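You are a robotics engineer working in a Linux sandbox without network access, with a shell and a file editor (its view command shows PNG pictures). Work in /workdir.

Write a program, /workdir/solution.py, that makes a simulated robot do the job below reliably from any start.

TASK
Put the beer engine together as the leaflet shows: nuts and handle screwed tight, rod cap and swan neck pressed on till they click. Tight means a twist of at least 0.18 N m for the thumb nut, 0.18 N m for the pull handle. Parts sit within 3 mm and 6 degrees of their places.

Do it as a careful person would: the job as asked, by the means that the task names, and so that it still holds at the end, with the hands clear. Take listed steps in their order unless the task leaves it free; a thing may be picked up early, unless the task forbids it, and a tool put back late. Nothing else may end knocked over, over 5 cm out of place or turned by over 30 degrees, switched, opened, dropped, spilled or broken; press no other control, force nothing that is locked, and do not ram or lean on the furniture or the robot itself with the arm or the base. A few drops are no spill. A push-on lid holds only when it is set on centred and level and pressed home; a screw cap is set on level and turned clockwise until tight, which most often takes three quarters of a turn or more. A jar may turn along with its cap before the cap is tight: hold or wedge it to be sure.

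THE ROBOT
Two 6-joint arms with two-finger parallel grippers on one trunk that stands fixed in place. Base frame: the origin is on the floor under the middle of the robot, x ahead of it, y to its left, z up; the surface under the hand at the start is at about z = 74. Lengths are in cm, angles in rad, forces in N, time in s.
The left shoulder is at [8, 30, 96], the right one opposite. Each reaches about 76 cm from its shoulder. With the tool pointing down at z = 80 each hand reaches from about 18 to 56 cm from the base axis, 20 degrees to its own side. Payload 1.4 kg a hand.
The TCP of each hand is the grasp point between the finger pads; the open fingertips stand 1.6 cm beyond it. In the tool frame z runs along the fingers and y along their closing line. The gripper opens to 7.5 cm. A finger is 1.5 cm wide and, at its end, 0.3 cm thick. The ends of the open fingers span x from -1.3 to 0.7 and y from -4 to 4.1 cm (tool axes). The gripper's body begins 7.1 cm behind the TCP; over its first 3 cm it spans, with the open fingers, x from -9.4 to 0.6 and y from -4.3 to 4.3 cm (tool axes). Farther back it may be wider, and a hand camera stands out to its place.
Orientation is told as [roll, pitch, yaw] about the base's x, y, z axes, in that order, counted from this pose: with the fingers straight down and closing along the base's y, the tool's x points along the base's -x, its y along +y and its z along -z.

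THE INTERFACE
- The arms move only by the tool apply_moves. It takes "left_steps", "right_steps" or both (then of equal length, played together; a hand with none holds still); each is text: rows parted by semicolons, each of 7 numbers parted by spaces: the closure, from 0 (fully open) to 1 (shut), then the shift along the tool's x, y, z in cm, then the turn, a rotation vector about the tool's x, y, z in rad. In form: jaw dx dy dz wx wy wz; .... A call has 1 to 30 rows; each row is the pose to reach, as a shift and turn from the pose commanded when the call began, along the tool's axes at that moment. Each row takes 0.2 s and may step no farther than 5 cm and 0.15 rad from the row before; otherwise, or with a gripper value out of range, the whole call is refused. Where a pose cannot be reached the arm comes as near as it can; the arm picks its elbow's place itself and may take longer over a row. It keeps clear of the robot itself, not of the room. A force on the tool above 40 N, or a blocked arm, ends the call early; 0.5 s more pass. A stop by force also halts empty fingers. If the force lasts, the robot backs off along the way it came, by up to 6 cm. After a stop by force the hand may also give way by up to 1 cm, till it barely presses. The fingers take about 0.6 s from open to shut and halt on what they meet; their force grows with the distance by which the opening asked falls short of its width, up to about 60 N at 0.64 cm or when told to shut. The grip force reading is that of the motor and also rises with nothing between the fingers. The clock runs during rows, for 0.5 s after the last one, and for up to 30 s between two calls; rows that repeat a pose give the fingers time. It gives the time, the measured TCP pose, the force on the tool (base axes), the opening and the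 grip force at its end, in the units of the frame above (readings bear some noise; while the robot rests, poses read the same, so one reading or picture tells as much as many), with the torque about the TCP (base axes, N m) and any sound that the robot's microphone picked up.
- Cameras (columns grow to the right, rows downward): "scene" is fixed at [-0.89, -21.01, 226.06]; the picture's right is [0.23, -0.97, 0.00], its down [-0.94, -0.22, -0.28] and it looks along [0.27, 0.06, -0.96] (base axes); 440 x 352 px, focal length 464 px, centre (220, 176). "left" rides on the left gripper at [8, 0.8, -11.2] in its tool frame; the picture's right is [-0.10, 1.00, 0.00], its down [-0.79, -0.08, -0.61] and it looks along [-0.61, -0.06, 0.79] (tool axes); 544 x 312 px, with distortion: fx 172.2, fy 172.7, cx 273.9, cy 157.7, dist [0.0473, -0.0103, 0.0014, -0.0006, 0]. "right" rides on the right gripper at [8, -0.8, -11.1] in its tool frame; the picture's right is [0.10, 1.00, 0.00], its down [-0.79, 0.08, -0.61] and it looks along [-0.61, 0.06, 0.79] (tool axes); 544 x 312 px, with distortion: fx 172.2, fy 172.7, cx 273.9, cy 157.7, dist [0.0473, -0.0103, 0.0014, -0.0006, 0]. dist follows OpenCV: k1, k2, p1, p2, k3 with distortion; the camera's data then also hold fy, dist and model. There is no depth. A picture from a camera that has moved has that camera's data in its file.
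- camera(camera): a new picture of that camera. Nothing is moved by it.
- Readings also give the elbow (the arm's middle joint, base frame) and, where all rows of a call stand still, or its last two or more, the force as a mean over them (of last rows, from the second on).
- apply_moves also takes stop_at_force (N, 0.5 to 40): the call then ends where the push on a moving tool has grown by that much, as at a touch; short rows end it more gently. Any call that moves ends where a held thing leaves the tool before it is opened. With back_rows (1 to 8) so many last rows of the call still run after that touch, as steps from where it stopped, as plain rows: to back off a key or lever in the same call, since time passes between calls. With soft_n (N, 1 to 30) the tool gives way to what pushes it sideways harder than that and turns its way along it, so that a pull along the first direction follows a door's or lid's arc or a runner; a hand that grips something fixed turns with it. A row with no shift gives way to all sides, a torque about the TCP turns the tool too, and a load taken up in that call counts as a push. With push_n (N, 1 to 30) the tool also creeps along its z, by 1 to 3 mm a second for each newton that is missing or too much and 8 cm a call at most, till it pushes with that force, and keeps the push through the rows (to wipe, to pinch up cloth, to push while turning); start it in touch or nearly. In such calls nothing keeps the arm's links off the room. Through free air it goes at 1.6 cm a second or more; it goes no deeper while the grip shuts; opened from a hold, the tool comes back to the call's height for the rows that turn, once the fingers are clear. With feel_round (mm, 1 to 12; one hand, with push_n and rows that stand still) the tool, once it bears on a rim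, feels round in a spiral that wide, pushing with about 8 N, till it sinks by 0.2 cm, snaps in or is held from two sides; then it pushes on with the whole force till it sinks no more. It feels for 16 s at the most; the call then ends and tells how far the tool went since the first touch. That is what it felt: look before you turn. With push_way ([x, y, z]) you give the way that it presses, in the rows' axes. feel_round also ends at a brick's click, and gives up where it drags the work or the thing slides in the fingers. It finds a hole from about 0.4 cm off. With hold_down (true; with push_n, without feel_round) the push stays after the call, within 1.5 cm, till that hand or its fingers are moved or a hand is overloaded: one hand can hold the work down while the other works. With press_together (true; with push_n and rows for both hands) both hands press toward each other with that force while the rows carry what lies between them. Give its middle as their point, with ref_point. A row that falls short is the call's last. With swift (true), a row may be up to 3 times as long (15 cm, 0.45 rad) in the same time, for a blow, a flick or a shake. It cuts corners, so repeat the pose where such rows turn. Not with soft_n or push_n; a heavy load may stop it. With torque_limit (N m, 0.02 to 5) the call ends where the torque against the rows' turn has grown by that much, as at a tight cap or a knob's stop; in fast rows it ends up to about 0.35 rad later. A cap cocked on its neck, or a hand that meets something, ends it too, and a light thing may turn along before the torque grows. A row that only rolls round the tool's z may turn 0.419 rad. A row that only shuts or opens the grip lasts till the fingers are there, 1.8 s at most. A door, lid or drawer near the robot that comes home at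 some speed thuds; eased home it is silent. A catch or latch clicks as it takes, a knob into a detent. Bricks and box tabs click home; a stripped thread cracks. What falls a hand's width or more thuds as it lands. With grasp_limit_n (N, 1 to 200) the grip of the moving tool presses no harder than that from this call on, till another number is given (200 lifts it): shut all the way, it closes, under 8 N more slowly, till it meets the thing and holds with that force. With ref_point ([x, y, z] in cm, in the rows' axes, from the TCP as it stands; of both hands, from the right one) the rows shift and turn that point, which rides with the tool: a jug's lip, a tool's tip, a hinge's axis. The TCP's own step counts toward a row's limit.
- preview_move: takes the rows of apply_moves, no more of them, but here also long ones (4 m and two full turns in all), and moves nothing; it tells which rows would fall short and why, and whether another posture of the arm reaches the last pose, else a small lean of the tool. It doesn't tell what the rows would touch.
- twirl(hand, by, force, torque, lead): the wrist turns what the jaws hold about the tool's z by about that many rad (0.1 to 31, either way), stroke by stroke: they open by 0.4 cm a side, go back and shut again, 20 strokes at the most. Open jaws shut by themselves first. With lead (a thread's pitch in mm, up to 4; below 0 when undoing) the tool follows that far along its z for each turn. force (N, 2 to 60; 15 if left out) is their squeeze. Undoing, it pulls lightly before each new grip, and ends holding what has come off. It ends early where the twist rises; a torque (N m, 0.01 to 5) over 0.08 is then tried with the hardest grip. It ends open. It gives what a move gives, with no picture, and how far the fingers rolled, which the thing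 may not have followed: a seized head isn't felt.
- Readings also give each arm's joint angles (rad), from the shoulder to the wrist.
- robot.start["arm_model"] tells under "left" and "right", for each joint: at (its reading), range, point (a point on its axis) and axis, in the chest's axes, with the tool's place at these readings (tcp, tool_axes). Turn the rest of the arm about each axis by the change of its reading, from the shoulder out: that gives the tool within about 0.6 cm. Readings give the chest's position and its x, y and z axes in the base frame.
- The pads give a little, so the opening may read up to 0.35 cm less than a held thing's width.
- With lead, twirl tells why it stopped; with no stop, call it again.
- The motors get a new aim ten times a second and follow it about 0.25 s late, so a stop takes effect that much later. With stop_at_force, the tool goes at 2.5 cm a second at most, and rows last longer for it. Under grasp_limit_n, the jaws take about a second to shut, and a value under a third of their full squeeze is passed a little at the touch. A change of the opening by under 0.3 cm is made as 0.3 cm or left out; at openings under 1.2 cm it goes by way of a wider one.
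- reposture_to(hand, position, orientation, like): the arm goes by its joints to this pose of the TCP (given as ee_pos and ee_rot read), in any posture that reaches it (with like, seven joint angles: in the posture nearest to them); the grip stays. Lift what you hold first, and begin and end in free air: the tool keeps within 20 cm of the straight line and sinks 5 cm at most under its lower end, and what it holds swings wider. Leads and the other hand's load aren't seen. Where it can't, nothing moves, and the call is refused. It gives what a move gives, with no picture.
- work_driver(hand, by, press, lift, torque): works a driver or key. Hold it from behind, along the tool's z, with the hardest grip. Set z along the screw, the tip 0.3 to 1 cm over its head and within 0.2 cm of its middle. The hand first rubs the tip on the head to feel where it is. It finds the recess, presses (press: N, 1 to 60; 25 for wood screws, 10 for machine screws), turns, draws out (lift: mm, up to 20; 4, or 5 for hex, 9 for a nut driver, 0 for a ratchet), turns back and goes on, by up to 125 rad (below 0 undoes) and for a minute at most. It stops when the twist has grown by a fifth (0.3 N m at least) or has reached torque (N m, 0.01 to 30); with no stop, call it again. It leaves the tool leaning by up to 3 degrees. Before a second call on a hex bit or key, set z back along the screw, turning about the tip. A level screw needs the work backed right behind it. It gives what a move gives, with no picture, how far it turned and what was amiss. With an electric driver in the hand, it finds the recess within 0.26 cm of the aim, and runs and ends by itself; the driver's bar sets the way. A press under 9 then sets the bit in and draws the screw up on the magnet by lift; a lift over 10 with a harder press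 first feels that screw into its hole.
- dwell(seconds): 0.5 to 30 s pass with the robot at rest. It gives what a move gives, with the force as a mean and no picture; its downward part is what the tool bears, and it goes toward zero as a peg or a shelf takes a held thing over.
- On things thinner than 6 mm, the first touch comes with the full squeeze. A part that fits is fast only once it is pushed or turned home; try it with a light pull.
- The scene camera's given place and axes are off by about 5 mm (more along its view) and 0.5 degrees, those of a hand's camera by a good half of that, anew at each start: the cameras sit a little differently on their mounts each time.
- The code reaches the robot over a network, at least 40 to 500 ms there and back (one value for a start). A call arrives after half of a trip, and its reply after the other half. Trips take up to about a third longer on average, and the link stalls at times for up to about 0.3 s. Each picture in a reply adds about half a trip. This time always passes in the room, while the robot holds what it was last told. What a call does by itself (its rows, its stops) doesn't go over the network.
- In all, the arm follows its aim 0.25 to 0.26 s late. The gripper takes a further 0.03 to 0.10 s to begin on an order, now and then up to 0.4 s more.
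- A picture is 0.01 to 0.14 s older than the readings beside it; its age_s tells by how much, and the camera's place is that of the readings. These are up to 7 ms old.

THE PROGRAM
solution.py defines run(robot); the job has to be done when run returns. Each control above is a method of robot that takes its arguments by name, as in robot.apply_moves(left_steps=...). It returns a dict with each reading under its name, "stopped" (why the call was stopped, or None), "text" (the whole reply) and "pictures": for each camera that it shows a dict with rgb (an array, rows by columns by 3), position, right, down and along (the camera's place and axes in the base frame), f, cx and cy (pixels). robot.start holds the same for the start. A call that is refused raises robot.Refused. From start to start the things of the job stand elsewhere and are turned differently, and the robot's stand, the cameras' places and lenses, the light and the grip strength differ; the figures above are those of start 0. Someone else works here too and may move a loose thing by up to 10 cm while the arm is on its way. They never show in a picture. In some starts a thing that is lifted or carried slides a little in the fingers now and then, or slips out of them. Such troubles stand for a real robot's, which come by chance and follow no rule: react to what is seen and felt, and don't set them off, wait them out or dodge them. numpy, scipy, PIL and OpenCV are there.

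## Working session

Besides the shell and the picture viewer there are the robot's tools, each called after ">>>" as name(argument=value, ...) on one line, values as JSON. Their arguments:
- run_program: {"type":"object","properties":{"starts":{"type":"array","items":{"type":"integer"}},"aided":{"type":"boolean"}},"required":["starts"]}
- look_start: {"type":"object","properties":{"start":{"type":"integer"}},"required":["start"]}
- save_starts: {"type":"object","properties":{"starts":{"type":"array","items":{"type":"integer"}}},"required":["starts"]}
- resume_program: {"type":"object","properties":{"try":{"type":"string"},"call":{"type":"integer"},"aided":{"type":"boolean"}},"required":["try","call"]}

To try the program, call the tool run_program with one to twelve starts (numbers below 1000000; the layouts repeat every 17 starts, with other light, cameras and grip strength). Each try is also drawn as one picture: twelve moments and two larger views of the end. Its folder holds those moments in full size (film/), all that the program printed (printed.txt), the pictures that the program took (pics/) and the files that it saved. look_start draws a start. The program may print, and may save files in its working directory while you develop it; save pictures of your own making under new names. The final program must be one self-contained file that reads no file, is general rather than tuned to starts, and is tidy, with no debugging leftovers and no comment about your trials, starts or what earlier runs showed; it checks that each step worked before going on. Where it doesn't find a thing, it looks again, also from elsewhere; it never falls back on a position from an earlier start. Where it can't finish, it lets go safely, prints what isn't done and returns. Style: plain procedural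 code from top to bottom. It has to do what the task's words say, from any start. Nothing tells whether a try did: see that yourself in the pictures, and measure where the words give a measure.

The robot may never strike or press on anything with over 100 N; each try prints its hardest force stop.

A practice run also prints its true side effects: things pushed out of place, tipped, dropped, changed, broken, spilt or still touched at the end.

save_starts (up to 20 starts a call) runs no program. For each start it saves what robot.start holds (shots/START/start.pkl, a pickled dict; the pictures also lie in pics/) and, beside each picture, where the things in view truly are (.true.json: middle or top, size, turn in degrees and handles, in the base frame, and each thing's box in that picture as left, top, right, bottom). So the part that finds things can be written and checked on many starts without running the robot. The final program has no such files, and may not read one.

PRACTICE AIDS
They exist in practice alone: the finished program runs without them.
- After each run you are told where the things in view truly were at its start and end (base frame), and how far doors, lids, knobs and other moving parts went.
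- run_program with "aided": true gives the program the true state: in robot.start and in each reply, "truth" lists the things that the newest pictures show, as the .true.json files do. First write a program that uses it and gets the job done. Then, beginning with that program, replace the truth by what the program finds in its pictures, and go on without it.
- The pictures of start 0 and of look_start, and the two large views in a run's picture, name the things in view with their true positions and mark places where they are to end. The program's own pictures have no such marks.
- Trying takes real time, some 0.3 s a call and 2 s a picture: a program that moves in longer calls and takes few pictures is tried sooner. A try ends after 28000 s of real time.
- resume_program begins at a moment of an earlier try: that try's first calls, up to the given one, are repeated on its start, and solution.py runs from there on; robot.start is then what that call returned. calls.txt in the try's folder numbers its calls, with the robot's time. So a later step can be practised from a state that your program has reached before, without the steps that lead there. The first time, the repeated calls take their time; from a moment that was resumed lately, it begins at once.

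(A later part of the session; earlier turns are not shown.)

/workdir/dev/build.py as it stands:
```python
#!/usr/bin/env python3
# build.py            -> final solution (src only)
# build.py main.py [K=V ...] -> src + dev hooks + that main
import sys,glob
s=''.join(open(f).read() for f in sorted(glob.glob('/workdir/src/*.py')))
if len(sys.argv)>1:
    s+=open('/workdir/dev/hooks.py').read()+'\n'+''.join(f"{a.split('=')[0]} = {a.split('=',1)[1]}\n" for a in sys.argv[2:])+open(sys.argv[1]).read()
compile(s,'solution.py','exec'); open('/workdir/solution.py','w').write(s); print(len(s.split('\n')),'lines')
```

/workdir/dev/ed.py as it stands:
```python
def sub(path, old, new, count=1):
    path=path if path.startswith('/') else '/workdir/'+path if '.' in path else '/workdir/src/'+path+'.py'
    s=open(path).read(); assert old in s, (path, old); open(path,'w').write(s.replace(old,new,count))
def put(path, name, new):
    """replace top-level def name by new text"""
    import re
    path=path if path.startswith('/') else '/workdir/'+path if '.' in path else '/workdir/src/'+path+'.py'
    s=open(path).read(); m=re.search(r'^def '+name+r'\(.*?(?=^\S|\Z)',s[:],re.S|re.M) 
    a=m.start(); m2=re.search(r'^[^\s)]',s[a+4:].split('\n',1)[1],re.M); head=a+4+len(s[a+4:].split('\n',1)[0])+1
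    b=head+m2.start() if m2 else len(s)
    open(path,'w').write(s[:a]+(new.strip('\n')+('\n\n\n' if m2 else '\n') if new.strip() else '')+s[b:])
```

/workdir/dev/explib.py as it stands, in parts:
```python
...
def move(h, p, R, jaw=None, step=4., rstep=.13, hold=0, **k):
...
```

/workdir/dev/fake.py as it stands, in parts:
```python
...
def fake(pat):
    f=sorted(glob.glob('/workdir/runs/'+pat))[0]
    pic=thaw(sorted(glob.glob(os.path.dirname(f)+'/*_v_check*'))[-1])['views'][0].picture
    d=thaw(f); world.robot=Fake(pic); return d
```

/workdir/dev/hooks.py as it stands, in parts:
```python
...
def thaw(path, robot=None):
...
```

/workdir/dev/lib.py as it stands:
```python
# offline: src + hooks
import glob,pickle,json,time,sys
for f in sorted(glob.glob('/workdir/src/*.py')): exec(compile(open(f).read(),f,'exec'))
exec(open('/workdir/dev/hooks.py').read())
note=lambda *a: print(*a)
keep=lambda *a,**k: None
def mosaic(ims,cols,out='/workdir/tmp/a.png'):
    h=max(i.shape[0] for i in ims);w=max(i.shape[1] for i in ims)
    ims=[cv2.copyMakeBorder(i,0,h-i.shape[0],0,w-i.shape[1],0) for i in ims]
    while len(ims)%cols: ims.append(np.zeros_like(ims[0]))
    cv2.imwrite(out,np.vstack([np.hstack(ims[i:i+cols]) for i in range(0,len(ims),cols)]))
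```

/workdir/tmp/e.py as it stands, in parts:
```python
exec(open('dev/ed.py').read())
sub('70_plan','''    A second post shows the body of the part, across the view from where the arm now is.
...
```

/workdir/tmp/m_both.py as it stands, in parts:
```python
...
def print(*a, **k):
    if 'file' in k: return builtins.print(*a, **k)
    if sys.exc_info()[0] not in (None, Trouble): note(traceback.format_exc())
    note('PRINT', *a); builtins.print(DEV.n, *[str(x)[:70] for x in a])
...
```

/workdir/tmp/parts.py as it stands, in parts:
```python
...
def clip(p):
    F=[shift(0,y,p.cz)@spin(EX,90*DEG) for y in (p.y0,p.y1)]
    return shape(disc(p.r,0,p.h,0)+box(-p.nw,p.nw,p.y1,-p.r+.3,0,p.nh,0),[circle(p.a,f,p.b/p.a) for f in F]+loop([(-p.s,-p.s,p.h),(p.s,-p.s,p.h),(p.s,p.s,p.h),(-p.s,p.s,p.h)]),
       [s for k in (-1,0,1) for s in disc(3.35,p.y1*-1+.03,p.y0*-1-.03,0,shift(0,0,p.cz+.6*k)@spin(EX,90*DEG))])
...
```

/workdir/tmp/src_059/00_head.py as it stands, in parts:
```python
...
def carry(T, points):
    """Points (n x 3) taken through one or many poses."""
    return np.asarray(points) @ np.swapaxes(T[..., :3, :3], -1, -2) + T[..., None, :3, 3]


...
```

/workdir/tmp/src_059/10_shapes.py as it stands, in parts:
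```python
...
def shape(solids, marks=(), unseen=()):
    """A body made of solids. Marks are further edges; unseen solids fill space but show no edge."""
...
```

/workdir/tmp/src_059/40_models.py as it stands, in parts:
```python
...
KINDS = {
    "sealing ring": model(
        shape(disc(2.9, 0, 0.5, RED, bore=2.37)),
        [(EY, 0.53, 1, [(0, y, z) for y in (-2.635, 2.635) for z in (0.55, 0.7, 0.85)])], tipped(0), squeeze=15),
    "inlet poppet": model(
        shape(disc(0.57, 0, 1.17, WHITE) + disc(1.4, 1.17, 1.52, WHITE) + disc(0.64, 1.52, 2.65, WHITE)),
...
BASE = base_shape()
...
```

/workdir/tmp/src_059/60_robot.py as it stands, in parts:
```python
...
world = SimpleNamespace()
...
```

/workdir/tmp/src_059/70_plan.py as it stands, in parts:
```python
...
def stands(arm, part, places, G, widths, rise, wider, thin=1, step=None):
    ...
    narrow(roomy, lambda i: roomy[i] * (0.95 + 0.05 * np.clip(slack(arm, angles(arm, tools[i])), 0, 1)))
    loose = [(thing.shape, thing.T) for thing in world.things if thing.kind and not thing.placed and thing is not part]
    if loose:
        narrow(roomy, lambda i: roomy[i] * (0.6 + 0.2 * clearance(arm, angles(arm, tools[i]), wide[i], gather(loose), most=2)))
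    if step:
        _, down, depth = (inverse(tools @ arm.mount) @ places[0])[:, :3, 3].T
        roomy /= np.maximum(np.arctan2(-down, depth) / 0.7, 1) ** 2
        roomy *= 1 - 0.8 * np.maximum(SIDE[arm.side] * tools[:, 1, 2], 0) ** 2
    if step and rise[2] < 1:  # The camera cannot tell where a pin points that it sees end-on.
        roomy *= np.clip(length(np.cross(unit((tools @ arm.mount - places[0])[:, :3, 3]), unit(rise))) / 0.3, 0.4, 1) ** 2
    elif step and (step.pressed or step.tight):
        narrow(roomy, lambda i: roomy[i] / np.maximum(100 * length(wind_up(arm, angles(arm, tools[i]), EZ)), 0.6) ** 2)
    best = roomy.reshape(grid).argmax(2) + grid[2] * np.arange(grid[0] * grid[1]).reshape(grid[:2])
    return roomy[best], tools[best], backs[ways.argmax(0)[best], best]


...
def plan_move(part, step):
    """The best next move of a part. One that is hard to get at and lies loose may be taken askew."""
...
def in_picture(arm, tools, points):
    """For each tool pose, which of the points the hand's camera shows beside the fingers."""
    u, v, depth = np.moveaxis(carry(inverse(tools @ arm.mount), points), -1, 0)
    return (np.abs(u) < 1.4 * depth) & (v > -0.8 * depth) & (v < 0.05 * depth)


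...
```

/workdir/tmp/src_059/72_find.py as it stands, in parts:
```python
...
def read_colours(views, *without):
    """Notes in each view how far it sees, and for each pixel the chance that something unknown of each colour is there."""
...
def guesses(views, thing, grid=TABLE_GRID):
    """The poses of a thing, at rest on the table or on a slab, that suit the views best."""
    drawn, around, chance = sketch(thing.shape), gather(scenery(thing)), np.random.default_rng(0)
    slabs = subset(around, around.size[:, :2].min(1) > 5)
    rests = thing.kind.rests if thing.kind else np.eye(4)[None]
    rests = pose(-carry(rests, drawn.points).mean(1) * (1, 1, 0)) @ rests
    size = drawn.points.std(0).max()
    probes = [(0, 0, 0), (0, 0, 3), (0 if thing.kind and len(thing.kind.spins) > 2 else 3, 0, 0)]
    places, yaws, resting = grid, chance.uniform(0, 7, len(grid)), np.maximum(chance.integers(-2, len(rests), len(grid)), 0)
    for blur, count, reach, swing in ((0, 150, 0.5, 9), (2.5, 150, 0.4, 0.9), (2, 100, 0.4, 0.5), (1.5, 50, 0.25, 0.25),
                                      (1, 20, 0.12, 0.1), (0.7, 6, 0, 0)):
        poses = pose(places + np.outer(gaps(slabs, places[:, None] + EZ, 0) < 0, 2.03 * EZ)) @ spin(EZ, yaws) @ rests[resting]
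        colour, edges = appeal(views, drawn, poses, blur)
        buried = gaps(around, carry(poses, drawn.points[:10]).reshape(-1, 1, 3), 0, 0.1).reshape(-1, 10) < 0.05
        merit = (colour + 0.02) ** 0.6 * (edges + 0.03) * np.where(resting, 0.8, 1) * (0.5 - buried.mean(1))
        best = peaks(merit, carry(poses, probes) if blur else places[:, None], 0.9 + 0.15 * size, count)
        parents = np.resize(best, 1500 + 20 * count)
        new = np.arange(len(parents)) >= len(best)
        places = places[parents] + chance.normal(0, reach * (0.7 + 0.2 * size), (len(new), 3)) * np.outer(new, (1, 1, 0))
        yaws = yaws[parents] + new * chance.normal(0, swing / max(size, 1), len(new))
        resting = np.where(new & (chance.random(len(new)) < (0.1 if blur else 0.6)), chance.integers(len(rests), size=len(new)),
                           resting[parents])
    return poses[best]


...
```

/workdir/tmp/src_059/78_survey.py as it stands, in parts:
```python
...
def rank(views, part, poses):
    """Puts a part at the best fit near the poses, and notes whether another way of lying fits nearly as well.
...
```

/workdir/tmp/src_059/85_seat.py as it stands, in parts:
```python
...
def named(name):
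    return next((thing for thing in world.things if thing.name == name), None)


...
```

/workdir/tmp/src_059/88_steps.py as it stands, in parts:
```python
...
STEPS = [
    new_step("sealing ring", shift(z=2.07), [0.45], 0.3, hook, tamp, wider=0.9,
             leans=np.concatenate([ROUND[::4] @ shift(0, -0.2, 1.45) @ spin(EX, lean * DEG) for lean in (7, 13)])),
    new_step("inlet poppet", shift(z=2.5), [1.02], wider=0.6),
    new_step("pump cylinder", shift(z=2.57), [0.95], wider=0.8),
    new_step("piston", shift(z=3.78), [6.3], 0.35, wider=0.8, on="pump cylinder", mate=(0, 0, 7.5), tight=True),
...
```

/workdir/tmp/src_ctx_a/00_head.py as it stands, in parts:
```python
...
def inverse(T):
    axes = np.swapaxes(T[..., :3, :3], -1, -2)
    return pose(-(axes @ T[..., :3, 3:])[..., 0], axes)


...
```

>>> run_program(starts=[103,106,120,121], aided=true)

```text
start 103: the program ran to its end; ended at 1370 s after 911 calls; force stops 0; side effects: none; picture: runs/059_start103/film.png
truly, at the start (base frame, cm): inlet poppet middle [40.1, 27.6, 75.3], turned 133.0 degrees; sealing ring middle [59.2, -11.2, 77.0], turned -117.0 degrees; pump cylinder middle [24.4, 30.1, 77.7], turned -57.0 degrees; piston middle [42.6, 40.8, 80.0], turned -73.0 degrees; cylinder head middle [36.4, 8.6, 75.3], turned -78.0 degrees; gland bush middle [21.0, 37.1, 75.1], turned -20.0 degrees; rocker arm middle [29.7, -11.5, 76.6], turned -163.0 degrees; pivot pin middle [54.5, -17.8, 76.8], turned -117.0 degrees; drip catcher middle [34.1, 37.4, 75.0], turned -83.0 degrees; pump clip middle [40.1, -29.4, 78.2], turned 64.0 degrees; thumb nut middle [35.3, 28.5, 74.8], turned -91.0 degrees; thumb nut middle [25.8, 22.9, 74.8], turned 50.0 degrees; rod cap middle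 [47.6, -1.3, 74.9], turned 45.0 degrees; swan neck middle [49.2, 53.4, 82.6], turned -96.0 degrees; pull handle middle [54.6, -24.6, 85.5], turned -117.0 degrees; peg board middle [56.2, -17.0, 75.7], turned -117.0 degrees
truly, at the end (base frame, cm): cylinder head middle [52.0, 18.9, 85.0], turned -90.0 degrees; rocker arm middle [52.1, 12.7, 90.2], turned -91.0 degrees; pivot pin middle [51.3, 9.0, 88.8], turned -91.0 degrees; drip catcher middle [52.1, 28.7, 77.2], turned -90.0 degrees; pump clip middle [40.1, -29.4, 78.2], turned 64.0 degrees; thumb nut middle [56.3, 17.5, 86.2], turned 38.0 degrees; thumb nut middle [47.7, 17.5, 86.2], turned 99.0 degrees; rod cap middle [52.1, 17.4, 89.6], turned 18.0 degrees; swan neck middle [49.2, 53.4, 82.6], turned -96.0 degrees; pull handle middle [54.6, -24.6, 85.5], turned -117.0 degrees; parts block middle [45.6, 56.8, 75.0], turned -96.0 degrees
869 drip catcher: the drip catcher does not find its way in
909 done

start 106: the program ran to its end; ended at 1880 s after 1053 calls; force stops 0; side effects: none; picture: runs/059_start106/film.png
truly, at the start (base frame, cm): inlet poppet middle [66.2, 22.6, 75.3], turned -44.0 degrees; sealing ring middle [50.0, -20.0, 77.0], turned -90.0 degrees; pump cylinder middle [28.6, 51.4, 77.7], turned -72.0 degrees; piston middle [38.1, 26.1, 80.0], turned 116.0 degrees; cylinder head middle [32.8, -25.1, 75.3], turned 166.0 degrees; gland bush middle [43.8, 10.1, 75.1], turned 112.0 degrees; rocker arm middle [45.0, -47.7, 76.6], turned 151.0 degrees; pivot pin middle [48.8, -28.0, 76.8], turned -90.0 degrees; drip catcher middle [32.0, 15.9, 75.0], turned -155.0 degrees; pump clip middle [63.1, -27.4, 78.2], turned -146.0 degrees; thumb nut middle [37.5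, 2.7, 74.8], turned -31.0 degrees; thumb nut middle [39.4, -6.5, 74.8], turned -7.0 degrees; rod cap middle [46.3, -12.0, 74.9], turned 35.0 degrees; swan neck middle [58.9, 40.4, 82.6], turned -71.0 degrees; pull handle middle [52.0, -34.0, 85.5], turned -90.0 degrees; peg board middle [50.0, -26.5, 75.7], turned -90.0 degrees
truly, at the end (base frame, cm): sealing ring middle [57.0, 2.5, 76.4], turned -85.0 degrees; pump cylinder middle [57.0, 2.4, 80.4], turned -81.0 degrees; piston middle [57.0, 2.4, 83.8], turned 44.0 degrees; cylinder head middle [57.0, 4.0, 85.0], turned -90.0 degrees; gland bush middle [57.0, 2.4, 85.5], turned 108.0 degrees; rocker arm middle [57.1, -2.3, 90.2], turned -90.0 degrees; pivot pin middle [56.3, -6.0, 88.8], turned -90.0 degrees; drip catcher middle [57.1, 13.7, 77.2], turned -90.0 degrees; pump clip middle [63.1, -27.4, 78.2], turned -146.0 degrees; thumb nut middle [61.3, 2.5, 86.2], turned 109.0 degrees; thumb nut middle [52.7, 2.5, 86.2], turned 98.0 degrees; rod cap middle [57.0, 2.4, 89.6], turned 34.0 degrees; swan neck middle [58.9, 40.4, 82.6], turned -71.0 degrees; pull handle middle [52.0, -34.0, 85.5], turned -90.0 degrees; peg board middle [50.0, -26.5, 75.7], turned -90.0 degrees; parts block middle [54.2, 42.0, 75.0], turned -71.0 degrees
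395 thumb nut: the right arm stopped in row 7 (right hand): the held thing
738 rocker arm: the right arm stopped in row 9 (right hand): the held thin
890 rocker arm: the rocker arm does not go home
1051 done

start 120: the program ran to its end; ended at 1962 s after 958 calls; force stops 0; side effects: none; picture: runs/059_start120/film.png
truly, at the start (base frame, cm): inlet poppet middle [40.1, 27.6, 75.3], turned 133.0 degrees; sealing ring middle [59.2, -11.2, 77.0], turned -117.0 degrees; pump cylinder middle [24.4, 30.1, 77.7], turned -57.0 degrees; piston middle [42.6, 40.8, 80.0], turned -73.0 degrees; cylinder head middle [36.4, 8.6, 75.3], turned -78.0 degrees; gland bush middle [21.0, 37.1, 75.1], turned -20.0 degrees; rocker arm middle [29.7, -11.5, 76.6], turned -163.0 degrees; pivot pin middle [54.5, -17.8, 76.8], turned -117.0 degrees; drip catcher middle [34.1, 37.4, 75.0], turned -83.0 degrees; pump clip middle [40.1, -29.4, 78.2], turned 64.0 degrees; thumb nut middle [35.3, 28.5, 74.8], turned -91.0 degrees; thumb nut middle [25.8, 22.9, 74.8], turned 50.0 degrees; rod cap middle [47.6, -1.3, 74.9], turned 45.0 degrees; swan neck middle [49.2, 53.4, 82.6], turned -96.0 degrees; pull handle middle [54.6, -24.6, 85.5], turned -117.0 degrees; peg board middle [56.2, -17.0, 75.7], turned -117.0 degrees
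truly, at the end (base frame, cm): sealing ring middle [52.0, 17.5, 76.4], turned -140.0 degrees; pump cylinder middle [52.0, 17.4, 80.4], turned 13.0 degrees; piston middle [52.1, 17.4, 83.8], turned -161.0 degrees; cylinder head middle [52.1, 19.0, 85.0], turned -91.0 degrees; gland bush middle [36.6, 34.1, 77.1], turned 40.0 degrees; rocker arm middle [29.7, -11.5, 76.6], turned -163.0 degrees; pivot pin middle [54.5, -17.8, 76.8], turned -117.0 degrees; drip catcher middle [34.1, 37.4, 75.0], turned -83.0 degrees; pump clip middle [40.1, -29.4, 78.2], turned 64.0 degrees; thumb nut middle [56.3, 17.5, 86.2], turned 33.0 degrees; thumb nut middle [47.7, 17.5, 86.2], turned 108.0 degrees; rod cap middle [47.6, -1.3, 74.9], turned 45.0 degrees; swan neck middle [49.2, 53.4, 82.6], turned -96.0 degrees; pull handle middle [54.6, -24.6, 85.5], turned -117.0 degrees; parts block middle [45.6, 56.8, 75.0], turned -96.0 degrees
280 cylinder head: the left arm stopped in row 8 (left hand): the held thi
648 gland bush: the left arm stopped in row 10 (left hand): the held thing
694 gland bush: no grip brings the gland bush to its place
732 gland bush: no grip brings the gland bush to its place
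770 gland bush: no grip brings the gland bush to its place
807 gland bush: no grip brings the gland bush to its place
844 gland bush: no grip brings the gland bush to its place
881 gland bush: no grip brings the gland bush to its place
919 gland bush: no grip brings the gland bush to its place
957 gland bush: no grip brings the gland bush to its place
957 STOP the gland bush could not be fitted

start 121: the program ran to its end; ended at 1946 s after 963 calls; force stops 0; side effects: none; picture: runs/059_start121/film.png
truly, at the start (base frame, cm): inlet poppet middle [35.3, 35.7, 75.3], turned -104.0 degrees; sealing ring middle [46.5, -4.2, 77.0], turned -91.0 degrees; pump cylinder middle [57.1, 50.0, 77.7], turned 124.0 degrees; piston middle [28.1, 18.6, 80.0], turned -89.0 degrees; cylinder head middle [28.9, 8.2, 75.3], turned -66.0 degrees; gland bush middle [24.4, 63.4, 75.1], turned 73.0 degrees; rocker arm middle [59.0, -29.2, 76.6], turned 9.0 degrees; pivot pin middle [45.1, -12.1, 76.8], turned -91.0 degrees; drip catcher middle [24.1, 28.5, 75.0], turned -86.0 degrees; pump clip middle [39.8, -29.3, 78.2], turned -47.0 degrees; thumb nut middle [57.7, 1.7, 74.8], turned -66.0 degrees; thumb nut middle [39.7, 22.7, 74.8], turned 19.0 degrees; rod cap middle [30.6, 28.7, 74.9], turned -167.0 degrees; swan neck middle [45.5, 46.6, 82.6], turned -88.0 degrees; pull handle middle [48.2, -18.2, 85.5], turned -91.0 degrees; peg board middle [46.4, -10.7, 75.7], turned -91.0 degrees
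truly, at the end (base frame, cm): sealing ring middle [52.1, 17.5, 76.4], turned -99.0 degrees; pump cylinder middle [52.0, 17.4, 80.4], turned 112.0 degrees; piston middle [52.0, 17.4, 83.8], turned -47.0 degrees; cylinder head middle [52.1, 18.9, 85.0], turned -90.0 degrees; rocker arm middle [52.1, 12.7, 90.2], turned -90.0 degrees; pivot pin middle [51.3, 9.0, 88.8], turned -90.0 degrees; drip catcher middle [52.0, 28.7, 77.2], turned 91.0 degrees; pump clip middle [39.8, -29.3, 78.2], turned -47.0 degrees; thumb nut middle [47.7, 17.5, 86.2], turned -125.0 degrees; thumb nut middle [56.3, 17.5, 86.2], turned 161.0 degrees; rod cap middle [52.0, 17.4, 89.6], turned -106.0 degrees; swan neck middle [45.5, 46.6, 82.6], turned -88.0 degrees; pull handle middle [48.2, -18.2, 85.5], turned -91.0 degrees; parts block middle [41.4, 49.5, 75.0], turned -88.0 degrees
174 pump cylinder: the pump cylinder is not where it was
465 thumb nut: the thumb nut is not where it was
961 done
```

```bash
cd /workdir && python3 dev/build.py >/dev/null; python3 dev/lg.py 59:120 645 735 | cut -c1-190 | head -30; python3 dev/lg.py 59:103 800 911 | cut -c1-150 | head -50
```

```text
== 059_start120
647 load .41 [51] e-t [-.13 .44 -.06] tt 0 z [76.4, 78.6]
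648  . l 23 at [-17.4 -21.82 15.52] F [-1 0 0] w .0  the held thing left the tool heard: thud  the held thing left the tool
648 PRINT gland bush: the left arm  the held thing left the tool
681 engine seen right None
681 engine seen right None
681 engine seen right None
681 engine seen right None
681 engine seen right None
681 engine seen right None
681 engine seen right None
681 engine seen right None
694 AGAIN gland bush [36.4 34.6 75.1] tilt 0 yaw 128 merit .21 sure True err [-.2 .5 -2.] tt 180 yaw 40.0 placed False
694 PRINT gland bush: no grip brings the gland bush to its place
725 engine seen right None
725 engine seen right None
725 engine seen right None
725 engine seen right None
732 AGAIN gland bush [36.4 34.7 75.1] tilt 0 yaw 128 merit .22 sure True err [-.2 .6 -2.] tt 180 yaw 40.0 placed False
732 PRINT gland bush: no grip brings the gland bush to its place
== 059_start103
801 m [-11.39 -.19 2.97] z[-.5 .1] yaw-.1 sc [.57 .41 .4 .28] e-t [-. -.44 -.05] tt 1 z [76.9, 79.1] 
805 m [-11.07 -.25 2.85] z[1. -.] yaw-.1 sc [.66 .54 .41 .31] e-t [.04 -.88 -.08] tt 2 z [76.7, 79.1] 
808 m [-11.05 .09 2.96] z[.6 -.3] yaw-.1 sc [.64 .53 .4 .21] e-t [-.02 -.89 -.06] tt 1 z [76.8, 79.1] 
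813 m [-10.9 .12 2.91] z[.5 .3] yaw0.0 sc [.63 .56 .4 .22] e-t [.02 -1.04 -.01] tt 1 z [76.8, 79.0] 
816 m [-12.51 .28 2.89] z[-1. -1.6] yaw0.0 sc [.6 .4 .4 .27] e-t [.04 . -.03] tt 1 z [76.8, 79.0] 
819 m [-11.53 .14 3.09] z[-.1 .1] yaw-.4 sc [.61 .49 .41 .29] e-t [.03 -.1 -.04] tt 1 z [77.0, 79.3] 
824 m [-11.49 .13 2.73] z[1.1 .2] yaw-.1 sc [.62 .52 .4 .32] e-t [.02 -.16 .01] tt 2 z [76.5, 79.0] 
827 m [-11.25 -.05 2.87] z[1.2 -.2] yaw0.4 sc [.62 .54 .4 .2] e-t [.04 -.11 -.05] tt 2 z [76.7, 79.1] 
830 m [-10.88 -.45 2.98] z[-.3 .4] yaw-.3 sc [.61 .54 .41 .26] e-t [.05 -.15 -.04] tt 1 z [76.9, 79.1] 
835 m [-10.96 -.45 2.95] z[-.9 .5] yaw-.4 sc [.61 .52 .41 .34] e-t [.05 -.16 .02] tt 0 z [76.9, 78.9] 
838 m [-11.2 .23 3.1] z[-.1 .1] yaw-.4 sc [.68 .54 .41 .23] e-t [.02 -.13 -.02] tt 1 z [77.0, 79.2] 
841 m [-11.13 .34 3.02] z[.1 .2] yaw0.1 sc [.66 .6 .4 .24] e-t [.03 -.1 -.01] tt 1 z [76.9, 79.1] 
846 m [-11.1 .36 2.89] z[-.6 -.3] yaw-.0 sc [.61 .62 .4 .2] e-t [.05 -.12 -.04] tt 1 z [76.8, 79.0] 
849 m [-11.22 -.1 2.97] z[-.2 -.1] yaw0.0 sc [.59 .55 .4 .29] e-t [-.01 -.1 .05] tt 1 z [76.8, 79.1] 
852 m [-11.61 -.07 2.93] z[.3 -.2] yaw0.2 sc [.58 .39 .4 .26] e-t [.01 -.12 .01] tt 1 z [76.8, 79.1] 
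857 m [-11.61 -.03 2.77] z[1.3 .1] yaw0.3 sc [.64 .47 .4 .31] e-t [-.04 -.15 -.06] tt 2 z [76.6, 79.0] 
860 m [-11.31 .06 3.12] z[.6 .1] yaw0.1 sc [.64 .49 .4 .28] e-t [.05 -.23 -.01] tt 2 z [76.9, 79.2] 
863 m [-10.94 -.06 2.92] z[.2 -.] yaw0.0 sc [.58 .58 .4 .21] e-t [.03 -.2 -.01] tt 1 z [76.8, 79.0] 
869 m [-10.97 -.04 2.73] z[.5 .1] yaw0.3 sc [.6 .48 .4 .29] e-t [.06 -.07 .11] tt 4 z [76.2, 79.0] 
869 PRINT drip catcher: the drip catcher does not find its way in
872 load .60 [73] e-t [.04 .01 -.1] tt 4 z [77.5, 80.3]
875 load .46 [94] e-t [-.22 .08 -.12] tt 3 z [78.0, 80.5]
877 engine seen left None
877 INHAND drip catcher [.13 . -.09] [-1.1 -4.5 -.6]
877 m [-10.83 .25 4.31] z[2.2 .3] yaw0.3 sc [.6 .54 .4 .41] e-t [-.04 -.23 -.02] tt 3 z [78.0, 80.5] 
878 load .52 [80] e-t [-.04 -.16 -.2] tt 3 z [78.0, 80.5]
882 OUTSIDE drip catcher [.11 .07 .3] [.26 .36] [array([23., -11., 8.]), array([26., -22., 9.])] e-t [.03 -.15 .01] tt 3 z [78.0, 80.5]
884 engine seen left None
884 INHAND drip catcher [.13 .01 -.07] [-1. -4.7 -.5]
884 m [-10.82 .26 4.33] z[2.3 .2] yaw0.1 sc [.62 .56 .38 .37] e-t [-.04 -.24 .01] tt 3 z [78.0, 80.5] 
887 m [-11.42 . 2.95] z[1.5 .2] yaw0.2 sc [.61 .5 .38 .26] e-t [-. -.14 -.08] tt 1 z [76.8, 79.1] 
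890 m [-11.16 .07 3.02] z[.1 .1] yaw-.2 sc [.65 .57 .39 .21] e-t [-.04 -.17 -.01] tt 0 z [77.0, 79.0] 
894 m [-12.13 .11 2.92] z[-3.3 -1.2] yaw-.7 sc [.62 .6 .38 .14] e-t [-.02 .75 -.01] tt 0 z [76.9, 78.9] 
897 m [-11.44 .12 3.03] z[-.4 .1] yaw-.3 sc [.55 .63 .38 .25] e-t [.02 .81 .01] tt 3 z [76.7, 79.3] 
904 m [-11.05 -.01 1.6] z[-.9 .7] yaw0.1 sc [.55 .72 .4 .29] e-t [-.1 .43 -.63] tt 1 z [76.2, 78.3] 
904 SEATED drip catcher -.47 [-11.05 -.01 1.6] z[-.9 .7] yaw0.1
909 CHECK drip catcher [-11.01 -.03 1.54] z[-1.7 .3] yaw0.2 sc [.7 .23] e-t [-.13 .41 -.68] tt 0 z [76.2, 78.2]
909 PRINT done
```

```bash
cd /workdir && cat > tmp/es.py <<'E'
exec(open('dev/lib.py').read())
from collections import defaultdict
R=defaultdict(list)
for run in sorted(glob.glob('runs/05[3-9]_*')):
    for f in sorted(glob.glob(f'{run}/ck/*brought*')):
        d=thaw(f); part=d['part']; arm=part.move.arm
        tool=part.move.place@inverse(part.in_hand)
        pts=carry(world.engine,BASE.edges[::20,:3])
        u,v,z=carry(inverse(tool@arm.mount),pts).T
        R[d['k']].append((round(float(np.mean((abs(u)<1.5*z)&(abs(v)<.88*z))),2),round(float(in_picture(arm,tool,pts).mean()),2),int(run.split('start')[1])%17))
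for k in sorted(R):
    r=sorted(R[k],key=lambda x:x[1]); print(k,STEPS[k].name,len(r),r[:7],'med',r[len(r)//2])
print(sorted(set(R[11]),key=lambda x:x[1])[:30])
E
OMP_NUM_THREADS=1 python3 tmp/es.py | sed 's/0\././g; s/, /,/g'
```

```text
0 sealing ring 66 [(.78,.51,2),(.79,.51,4),(.78,.51,4),(.78,.51,10),(.78,.52,4),(.78,.52,13),(.79,.52,6)] med (.79,.53,14)
1 inlet poppet 66 [(.62,.23,2),(.68,.25,2),(.68,.25,2),(.7,.26,2),(.75,.39,15),(.78,.52,1),(.79,.52,4)] med (.79,.53,8)
2 pump cylinder 66 [(.75,.44,10),(.71,.45,0),(.75,.45,11),(.71,.45,15),(.75,.45,11),(.75,.45,11),(.69,.46,13)] med (.79,.52,5)
3 piston 64 [(.33,.28,5),(.66,.43,13),(.69,.43,3),(.86,.44,2),(.71,.44,6),(.53,.44,3),(.66,.44,13)] med (.91,.53,2)
4 cylinder head 65 [(.36,.08,15),(.53,.25,1),(.54,.25,15),(.52,.3,15),(.57,.3,1),(.59,.3,7),(.57,.3,1)] med (.97,.71,5)
5 thumb nut 64 [(.39,.13,3),(.36,.14,8),(.28,.15,3),(.31,.15,8),(.3,.16,8),(.3,.17,3),(.31,.17,3)] med (.52,.36,13)
6 thumb nut 53 [(.69,.56,13),(.83,.59,6),(.69,.59,13),(.8,.6,5),(.7,.6,10),(.71,.61,4),(.8,.61,8)] med (.82,.69,16)
7 gland bush 51 [(.67,.4,4),(.67,.4,4),(.67,.4,4),(.68,.41,6),(.52,.41,10),(.66,.43,12),(.7,.43,6)] med (.8,.52,8)
8 rocker arm 50 [(.28,.26,10),(.29,.26,14),(.29,.26,10),(.26,.26,14),(.36,.29,3),(.36,.29,3),(.36,.29,14)] med (.63,.55,6)
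9 rod cap 49 [(.26,.26,1),(.48,.39,9),(.59,.45,8),(.55,.52,3),(.56,.52,3),(.85,.53,2),(.59,.54,15)] med (.56,.56,15)
10 pivot pin 55 [(.68,.59,16),(.8,.59,14),(.7,.6,14),(.68,.6,15),(.68,.6,0),(.68,.61,16),(.68,.61,11)] med (.7,.64,5)
11 drip catcher 53 [(.34,.15,13),(.36,.15,13),(.34,.16,12),(.36,.16,12),(.45,.22,2),(.34,.22,1),(.34,.24,1)] med (.95,.67,6)
12 swan neck 48 [(.03,.01,5),(.11,.08,5),(.11,.08,8),(.11,.09,8),(.11,.09,9),(.13,.11,9),(.17,.11,3)] med (.26,.25,11)
13 pump clip 34 [(.17,.1,8),(.15,.1,8),(.29,.15,8),(.22,.18,14),(.22,.18,14),(.22,.22,14),(.29,.25,3)] med (1.0,.37,9)
14 pull handle 36 [(.0,.0,3),(.0,.0,3),(.17,.0,4),(.0,.0,5),(.0,.0,8),(.0,.0,9),(.0,.0,14)] med (.0,.0,13)
[(.36,.15,13),(.34,.15,13),(.34,.16,12),(.36,.16,12),(.34,.22,1),(.45,.22,2),(.34,.24,1),(.45,.25,2),(.48,.26,4),(.34,.29,1),(.34,.3,1),(.93,.49,8),(.97,.56,8),(.93,.57,3),(.95,.57,8),(.93,.62,8),(.93,.66,3),(.94,.66,14),(.93,.67,5),(.95,.67,6),(.95,.67,5),(.93,.67,9),(.97,.68,9),(.99,.68,6),(.99,.68,7),(.99,.68,10),(.98,.69,16),(.98,.69,9),(.98,.7,14),(.99,.71,6)]
```

```bash
cd /workdir && python3 - <<'E'
exec(open('dev/ed.py').read())
sub('70_plan','''    if step and rise[2] < 1:  #''','''    if step and any(step.foot):  # A broad part hides the engine's end, so the camera has to face the rest of it.
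        roomy *= np.clip(in_picture(arm, tools, carry(world.engine, BASE.edges[::20, :3])).mean(1) / 0.5, 0.4, 1) ** 2
    if step and rise[2] < 1:  #''')
sub('72_find','''around.size[:, :2].min(1) > 5)''','''around.size[:, :2].min(1) >= 2.8)''')
E
cat > tmp/pg3.py <<'E'
exec(open('dev/fake.py').read())
note=lambda *a:None
done=[]
for run in sorted(glob.glob('runs/05[2-9]_*'))[::-1]:
    n=int(run.split('start')[1])
    if done.count(n%17)>(2 if n%17 in (1,2,4,12,13) else 0) or not glob.glob(run+'/ck/*before_11*'): continue
    done.append(n%17)
    d=fake(run[5:]+'/ck/*before_11*'); part=named('drip catcher'); step=STEPS[11]; step.support=None
    m=plan_move(part,step); T=m.place@m.G
    print(n%17,m.arm.side[0],m.G[[0,2],3].round(1),T[:3,2].round(1),m.final,round(m.score,2),in_picture(m.arm,T,carry(world.engine, BASE.edges[::20, :3])).mean().round(2),flush=True)
E
OMP_NUM_THREADS=1 python3 tmp/pg3.py | sort -n | sed 's/0\././g; s/  */ /g' | paste - -; python3 -c "
exec(open('dev/lib.py').read()); print(KINDS['drip catcher'].shape.size, KINDS['drip catcher'].shape.size[0,1]>=2.8)"
```

```text
0 l [-2.7 2.2] [ .1 -.8 -.6] True .82 .74	1 l [-1.4 2.3] [ . -.6 -.8] True 1.03 .51
1 l [-1.4 2.3] [ . -.6 -.8] True 1.03 .57	1 l [1.4 2.3] [ . -.6 -.8] True 1.03 .57
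2 l [-2.7 2.7] [ . -.6 -.8] True .85 .6	2 l [-2.7 2.7] [-. -.6 -.8] True .84 .59
2 l [-2.7 2.7] [-. -.6 -.8] True .85 .59	3 l [-1.4 2.3] [ .2 -.6 -.7] True .41 .59
4 l [2.5 2.5] [-. -.8 -.6] True .81 .67	4 l [2.5 2.5] [-. -.8 -.6] True .82 .67
4 l [2.5 2.5] [-. -.8 -.6] True .84 .66	5 l [1.3 2.2] [ .1 -.8 -.6] True .5 .67
6 l [1.3 2.2] [ . -.8 -.6] True .88 .7	7 l [1.3 2.2] [ . -.8 -.6] True .88 .68
8 l [1.4 2.3] [ .2 -.6 -.7] True .39 .59	9 l [1.3 2.2] [ .2 -.8 -.6] True .39 .67
10 l [1.3 2.2] [ .1 -.8 -.6] True .82 .67	11 l [-3. 2.5] [ . -.8 -.6] True .73 .75
12 l [-1.4 2.3] [-. -.6 -.8] True .69 .59	12 l [-1.4 2.3] [-. -.6 -.8] True .7 .54
13 l [-1.4 2.3] [ .1 -.6 -.8] True .83 .57	13 l [-1.4 2.3] [ .1 -.6 -.8] True .83 .59
13 l [1.4 2.3] [ .1 -.6 -.8] True .83 .62	14 l [1.4 2.3] [ .1 -.7 -.7] True .51 .66
15 l [-2.7 2.2] [ .2 -.8 -.6] True .27 .74	16 l [-2.6 2.3] [ .2 -.7 -.7] True .31 .72
[[5.   2.8  0.97]] True
```

```bash
cd /workdir && ls runs/059_start120/ck | awk '$0>"0645"' | head; cat > tmp/f5.py <<'E'
exec(open('dev/fake.py').read())
for f in sorted(glob.glob('runs/059_start120/ck/0[67]*resurvey*'))[:2]+sorted(glob.glob('runs/059_start120/ck/0[67]*close_gland*'))[:3]:
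    d=fake(f[5:]); part,views=d['part'],d['views']; part.T=part.T
    read_colours(views,part)
    fits=rank(views,part,guesses(views,part))
    print(f[-30:],[(carry(x.T,[part.kind.middle])[0].round(1).tolist(),round(x.T[2,2],1),round(x.merit,2)) for x in fits[:3]])
step=STEPS[7]; step.support=named(step.on)
m=plan_move(part,step)
E
OMP_NUM_THREADS=1 python3 tmp/f5.py | sed 's/np.float64//g'
```

```text
0647_v_load_gland_bush.pkl
0648_trouble.pkl
0681_resurvey.pkl
0687_v_close_gland_bush.pkl
0694_trouble.pkl
0694_v_close_gland_bush.pkl
0725_resurvey.pkl
0732_trouble.pkl
0732_v_close_gland_bush.pkl
0763_resurvey.pkl
_start120/ck/0681_resurvey.pkl [([36.6, 34.7, 77.1], (-1.0), (0.33)), ([36.3, 34.3, 77.2], (0.0), (0.2)), ([36.5, 34.6, 77.1], (1.0), (0.2))]
_start120/ck/0725_resurvey.pkl [([36.5, 34.6, 77.1], (-1.0), (0.35)), ([36.4, 34.6, 77.1], (1.0), (0.25)), ([36.6, 34.5, 77.2], (0.0), (0.19))]
ck/0687_v_close_gland_bush.pkl [([36.5, 34.6, 77.1], (-1.0), (0.36)), ([36.5, 34.6, 77.2], (0.0), (0.24)), ([36.5, 34.6, 77.1], (1.0), (0.2))]
ck/0694_v_close_gland_bush.pkl [([36.5, 34.5, 77.1], (-1.0), (0.32)), ([36.4, 34.9, 77.2], (0.0), (0.17)), ([36.8, 34.8, 77.1], (1.0), (0.16))]
ck/0732_v_close_gland_bush.pkl [([36.5, 34.7, 77.1], (-1.0), (0.36)), ([36.4, 34.8, 77.2], (0.0), (0.25)), ([36.4, 34.7, 77.2], (0.0), (0.2))]
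PLAN gland bush left score 0.04 final False width 2.4 tilt 40 az -100 G [-0.82  0.   -0.02]
```

```bash
cd /workdir && python3 dev/build.py dev/m_run.py "RESUME='059_start120/ck/0648_trouble*'" LAST=11 && rm -rf tmp/src_060 && cp -r src tmp/src_060
```

```text
2845 lines
```

>>> resume_program(try="059_start120", call=648, aided=true)

```text
start 120: the program ran to its end; ended at 1727 s after 325 calls; force stops 0; side effects: none; picture: runs/060_start120/film.png
truly, at the start (base frame, cm): inlet poppet middle [40.1, 27.6, 75.3], turned 133.0 degrees; sealing ring middle [59.2, -11.2, 77.0], turned -117.0 degrees; pump cylinder middle [24.4, 30.1, 77.7], turned -57.0 degrees; piston middle [42.6, 40.8, 80.0], turned -73.0 degrees; cylinder head middle [36.4, 8.6, 75.3], turned -78.0 degrees; gland bush middle [21.0, 37.1, 75.1], turned -20.0 degrees; rocker arm middle [29.7, -11.5, 76.6], turned -163.0 degrees; pivot pin middle [54.5, -17.8, 76.8], turned -117.0 degrees; drip catcher middle [34.1, 37.4, 75.0], turned -83.0 degrees; pump clip middle [40.1, -29.4, 78.2], turned 64.0 degrees; thumb nut middle [35.3, 28.5, 74.8], turned -91.0 degrees; thumb nut middle [25.8, 22.9, 74.8], turned 50.0 degrees; rod cap middle [47.6, -1.3, 74.9], turned 45.0 degrees; swan neck middle [49.2, 53.4, 82.6], turned -96.0 degrees; pull handle middle [54.6, -24.6, 85.5], turned -117.0 degrees; peg board middle [56.2, -17.0, 75.7], turned -117.0 degrees
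truly, at the end (base frame, cm): pump cylinder middle [52.0, 17.4, 80.4], turned 13.0 degrees; piston middle [52.1, 17.4, 83.8], turned -161.0 degrees; cylinder head middle [52.1, 19.0, 85.0], turned -91.0 degrees; rocker arm middle [52.1, 12.7, 90.2], turned -90.0 degrees; pivot pin middle [51.3, 9.0, 88.8], turned -91.0 degrees; drip catcher middle [52.0, 28.6, 77.2], turned 90.0 degrees; pump clip middle [40.1, -29.4, 78.2], turned 64.0 degrees; thumb nut middle [56.3, 17.5, 86.2], turned 33.0 degrees; thumb nut middle [47.7, 17.5, 86.2], turned 108.0 degrees; rod cap middle [52.1, 17.4, 89.6], turned 13.0 degrees; swan neck middle [49.2, 53.4, 82.6], turned -96.0 degrees; pull handle middle [54.6, -24.6, 85.5], turned -117.0 degrees; parts block middle [45.6, 56.8, 75.0], turned -96.0 degrees
971 done
```

```bash
cd /workdir && python3 dev/build.py dev/m_run.py RESUME=None LAST=14 && rm -rf tmp/src_061 && cp -r src tmp/src_061
```

```text
2845 lines
```

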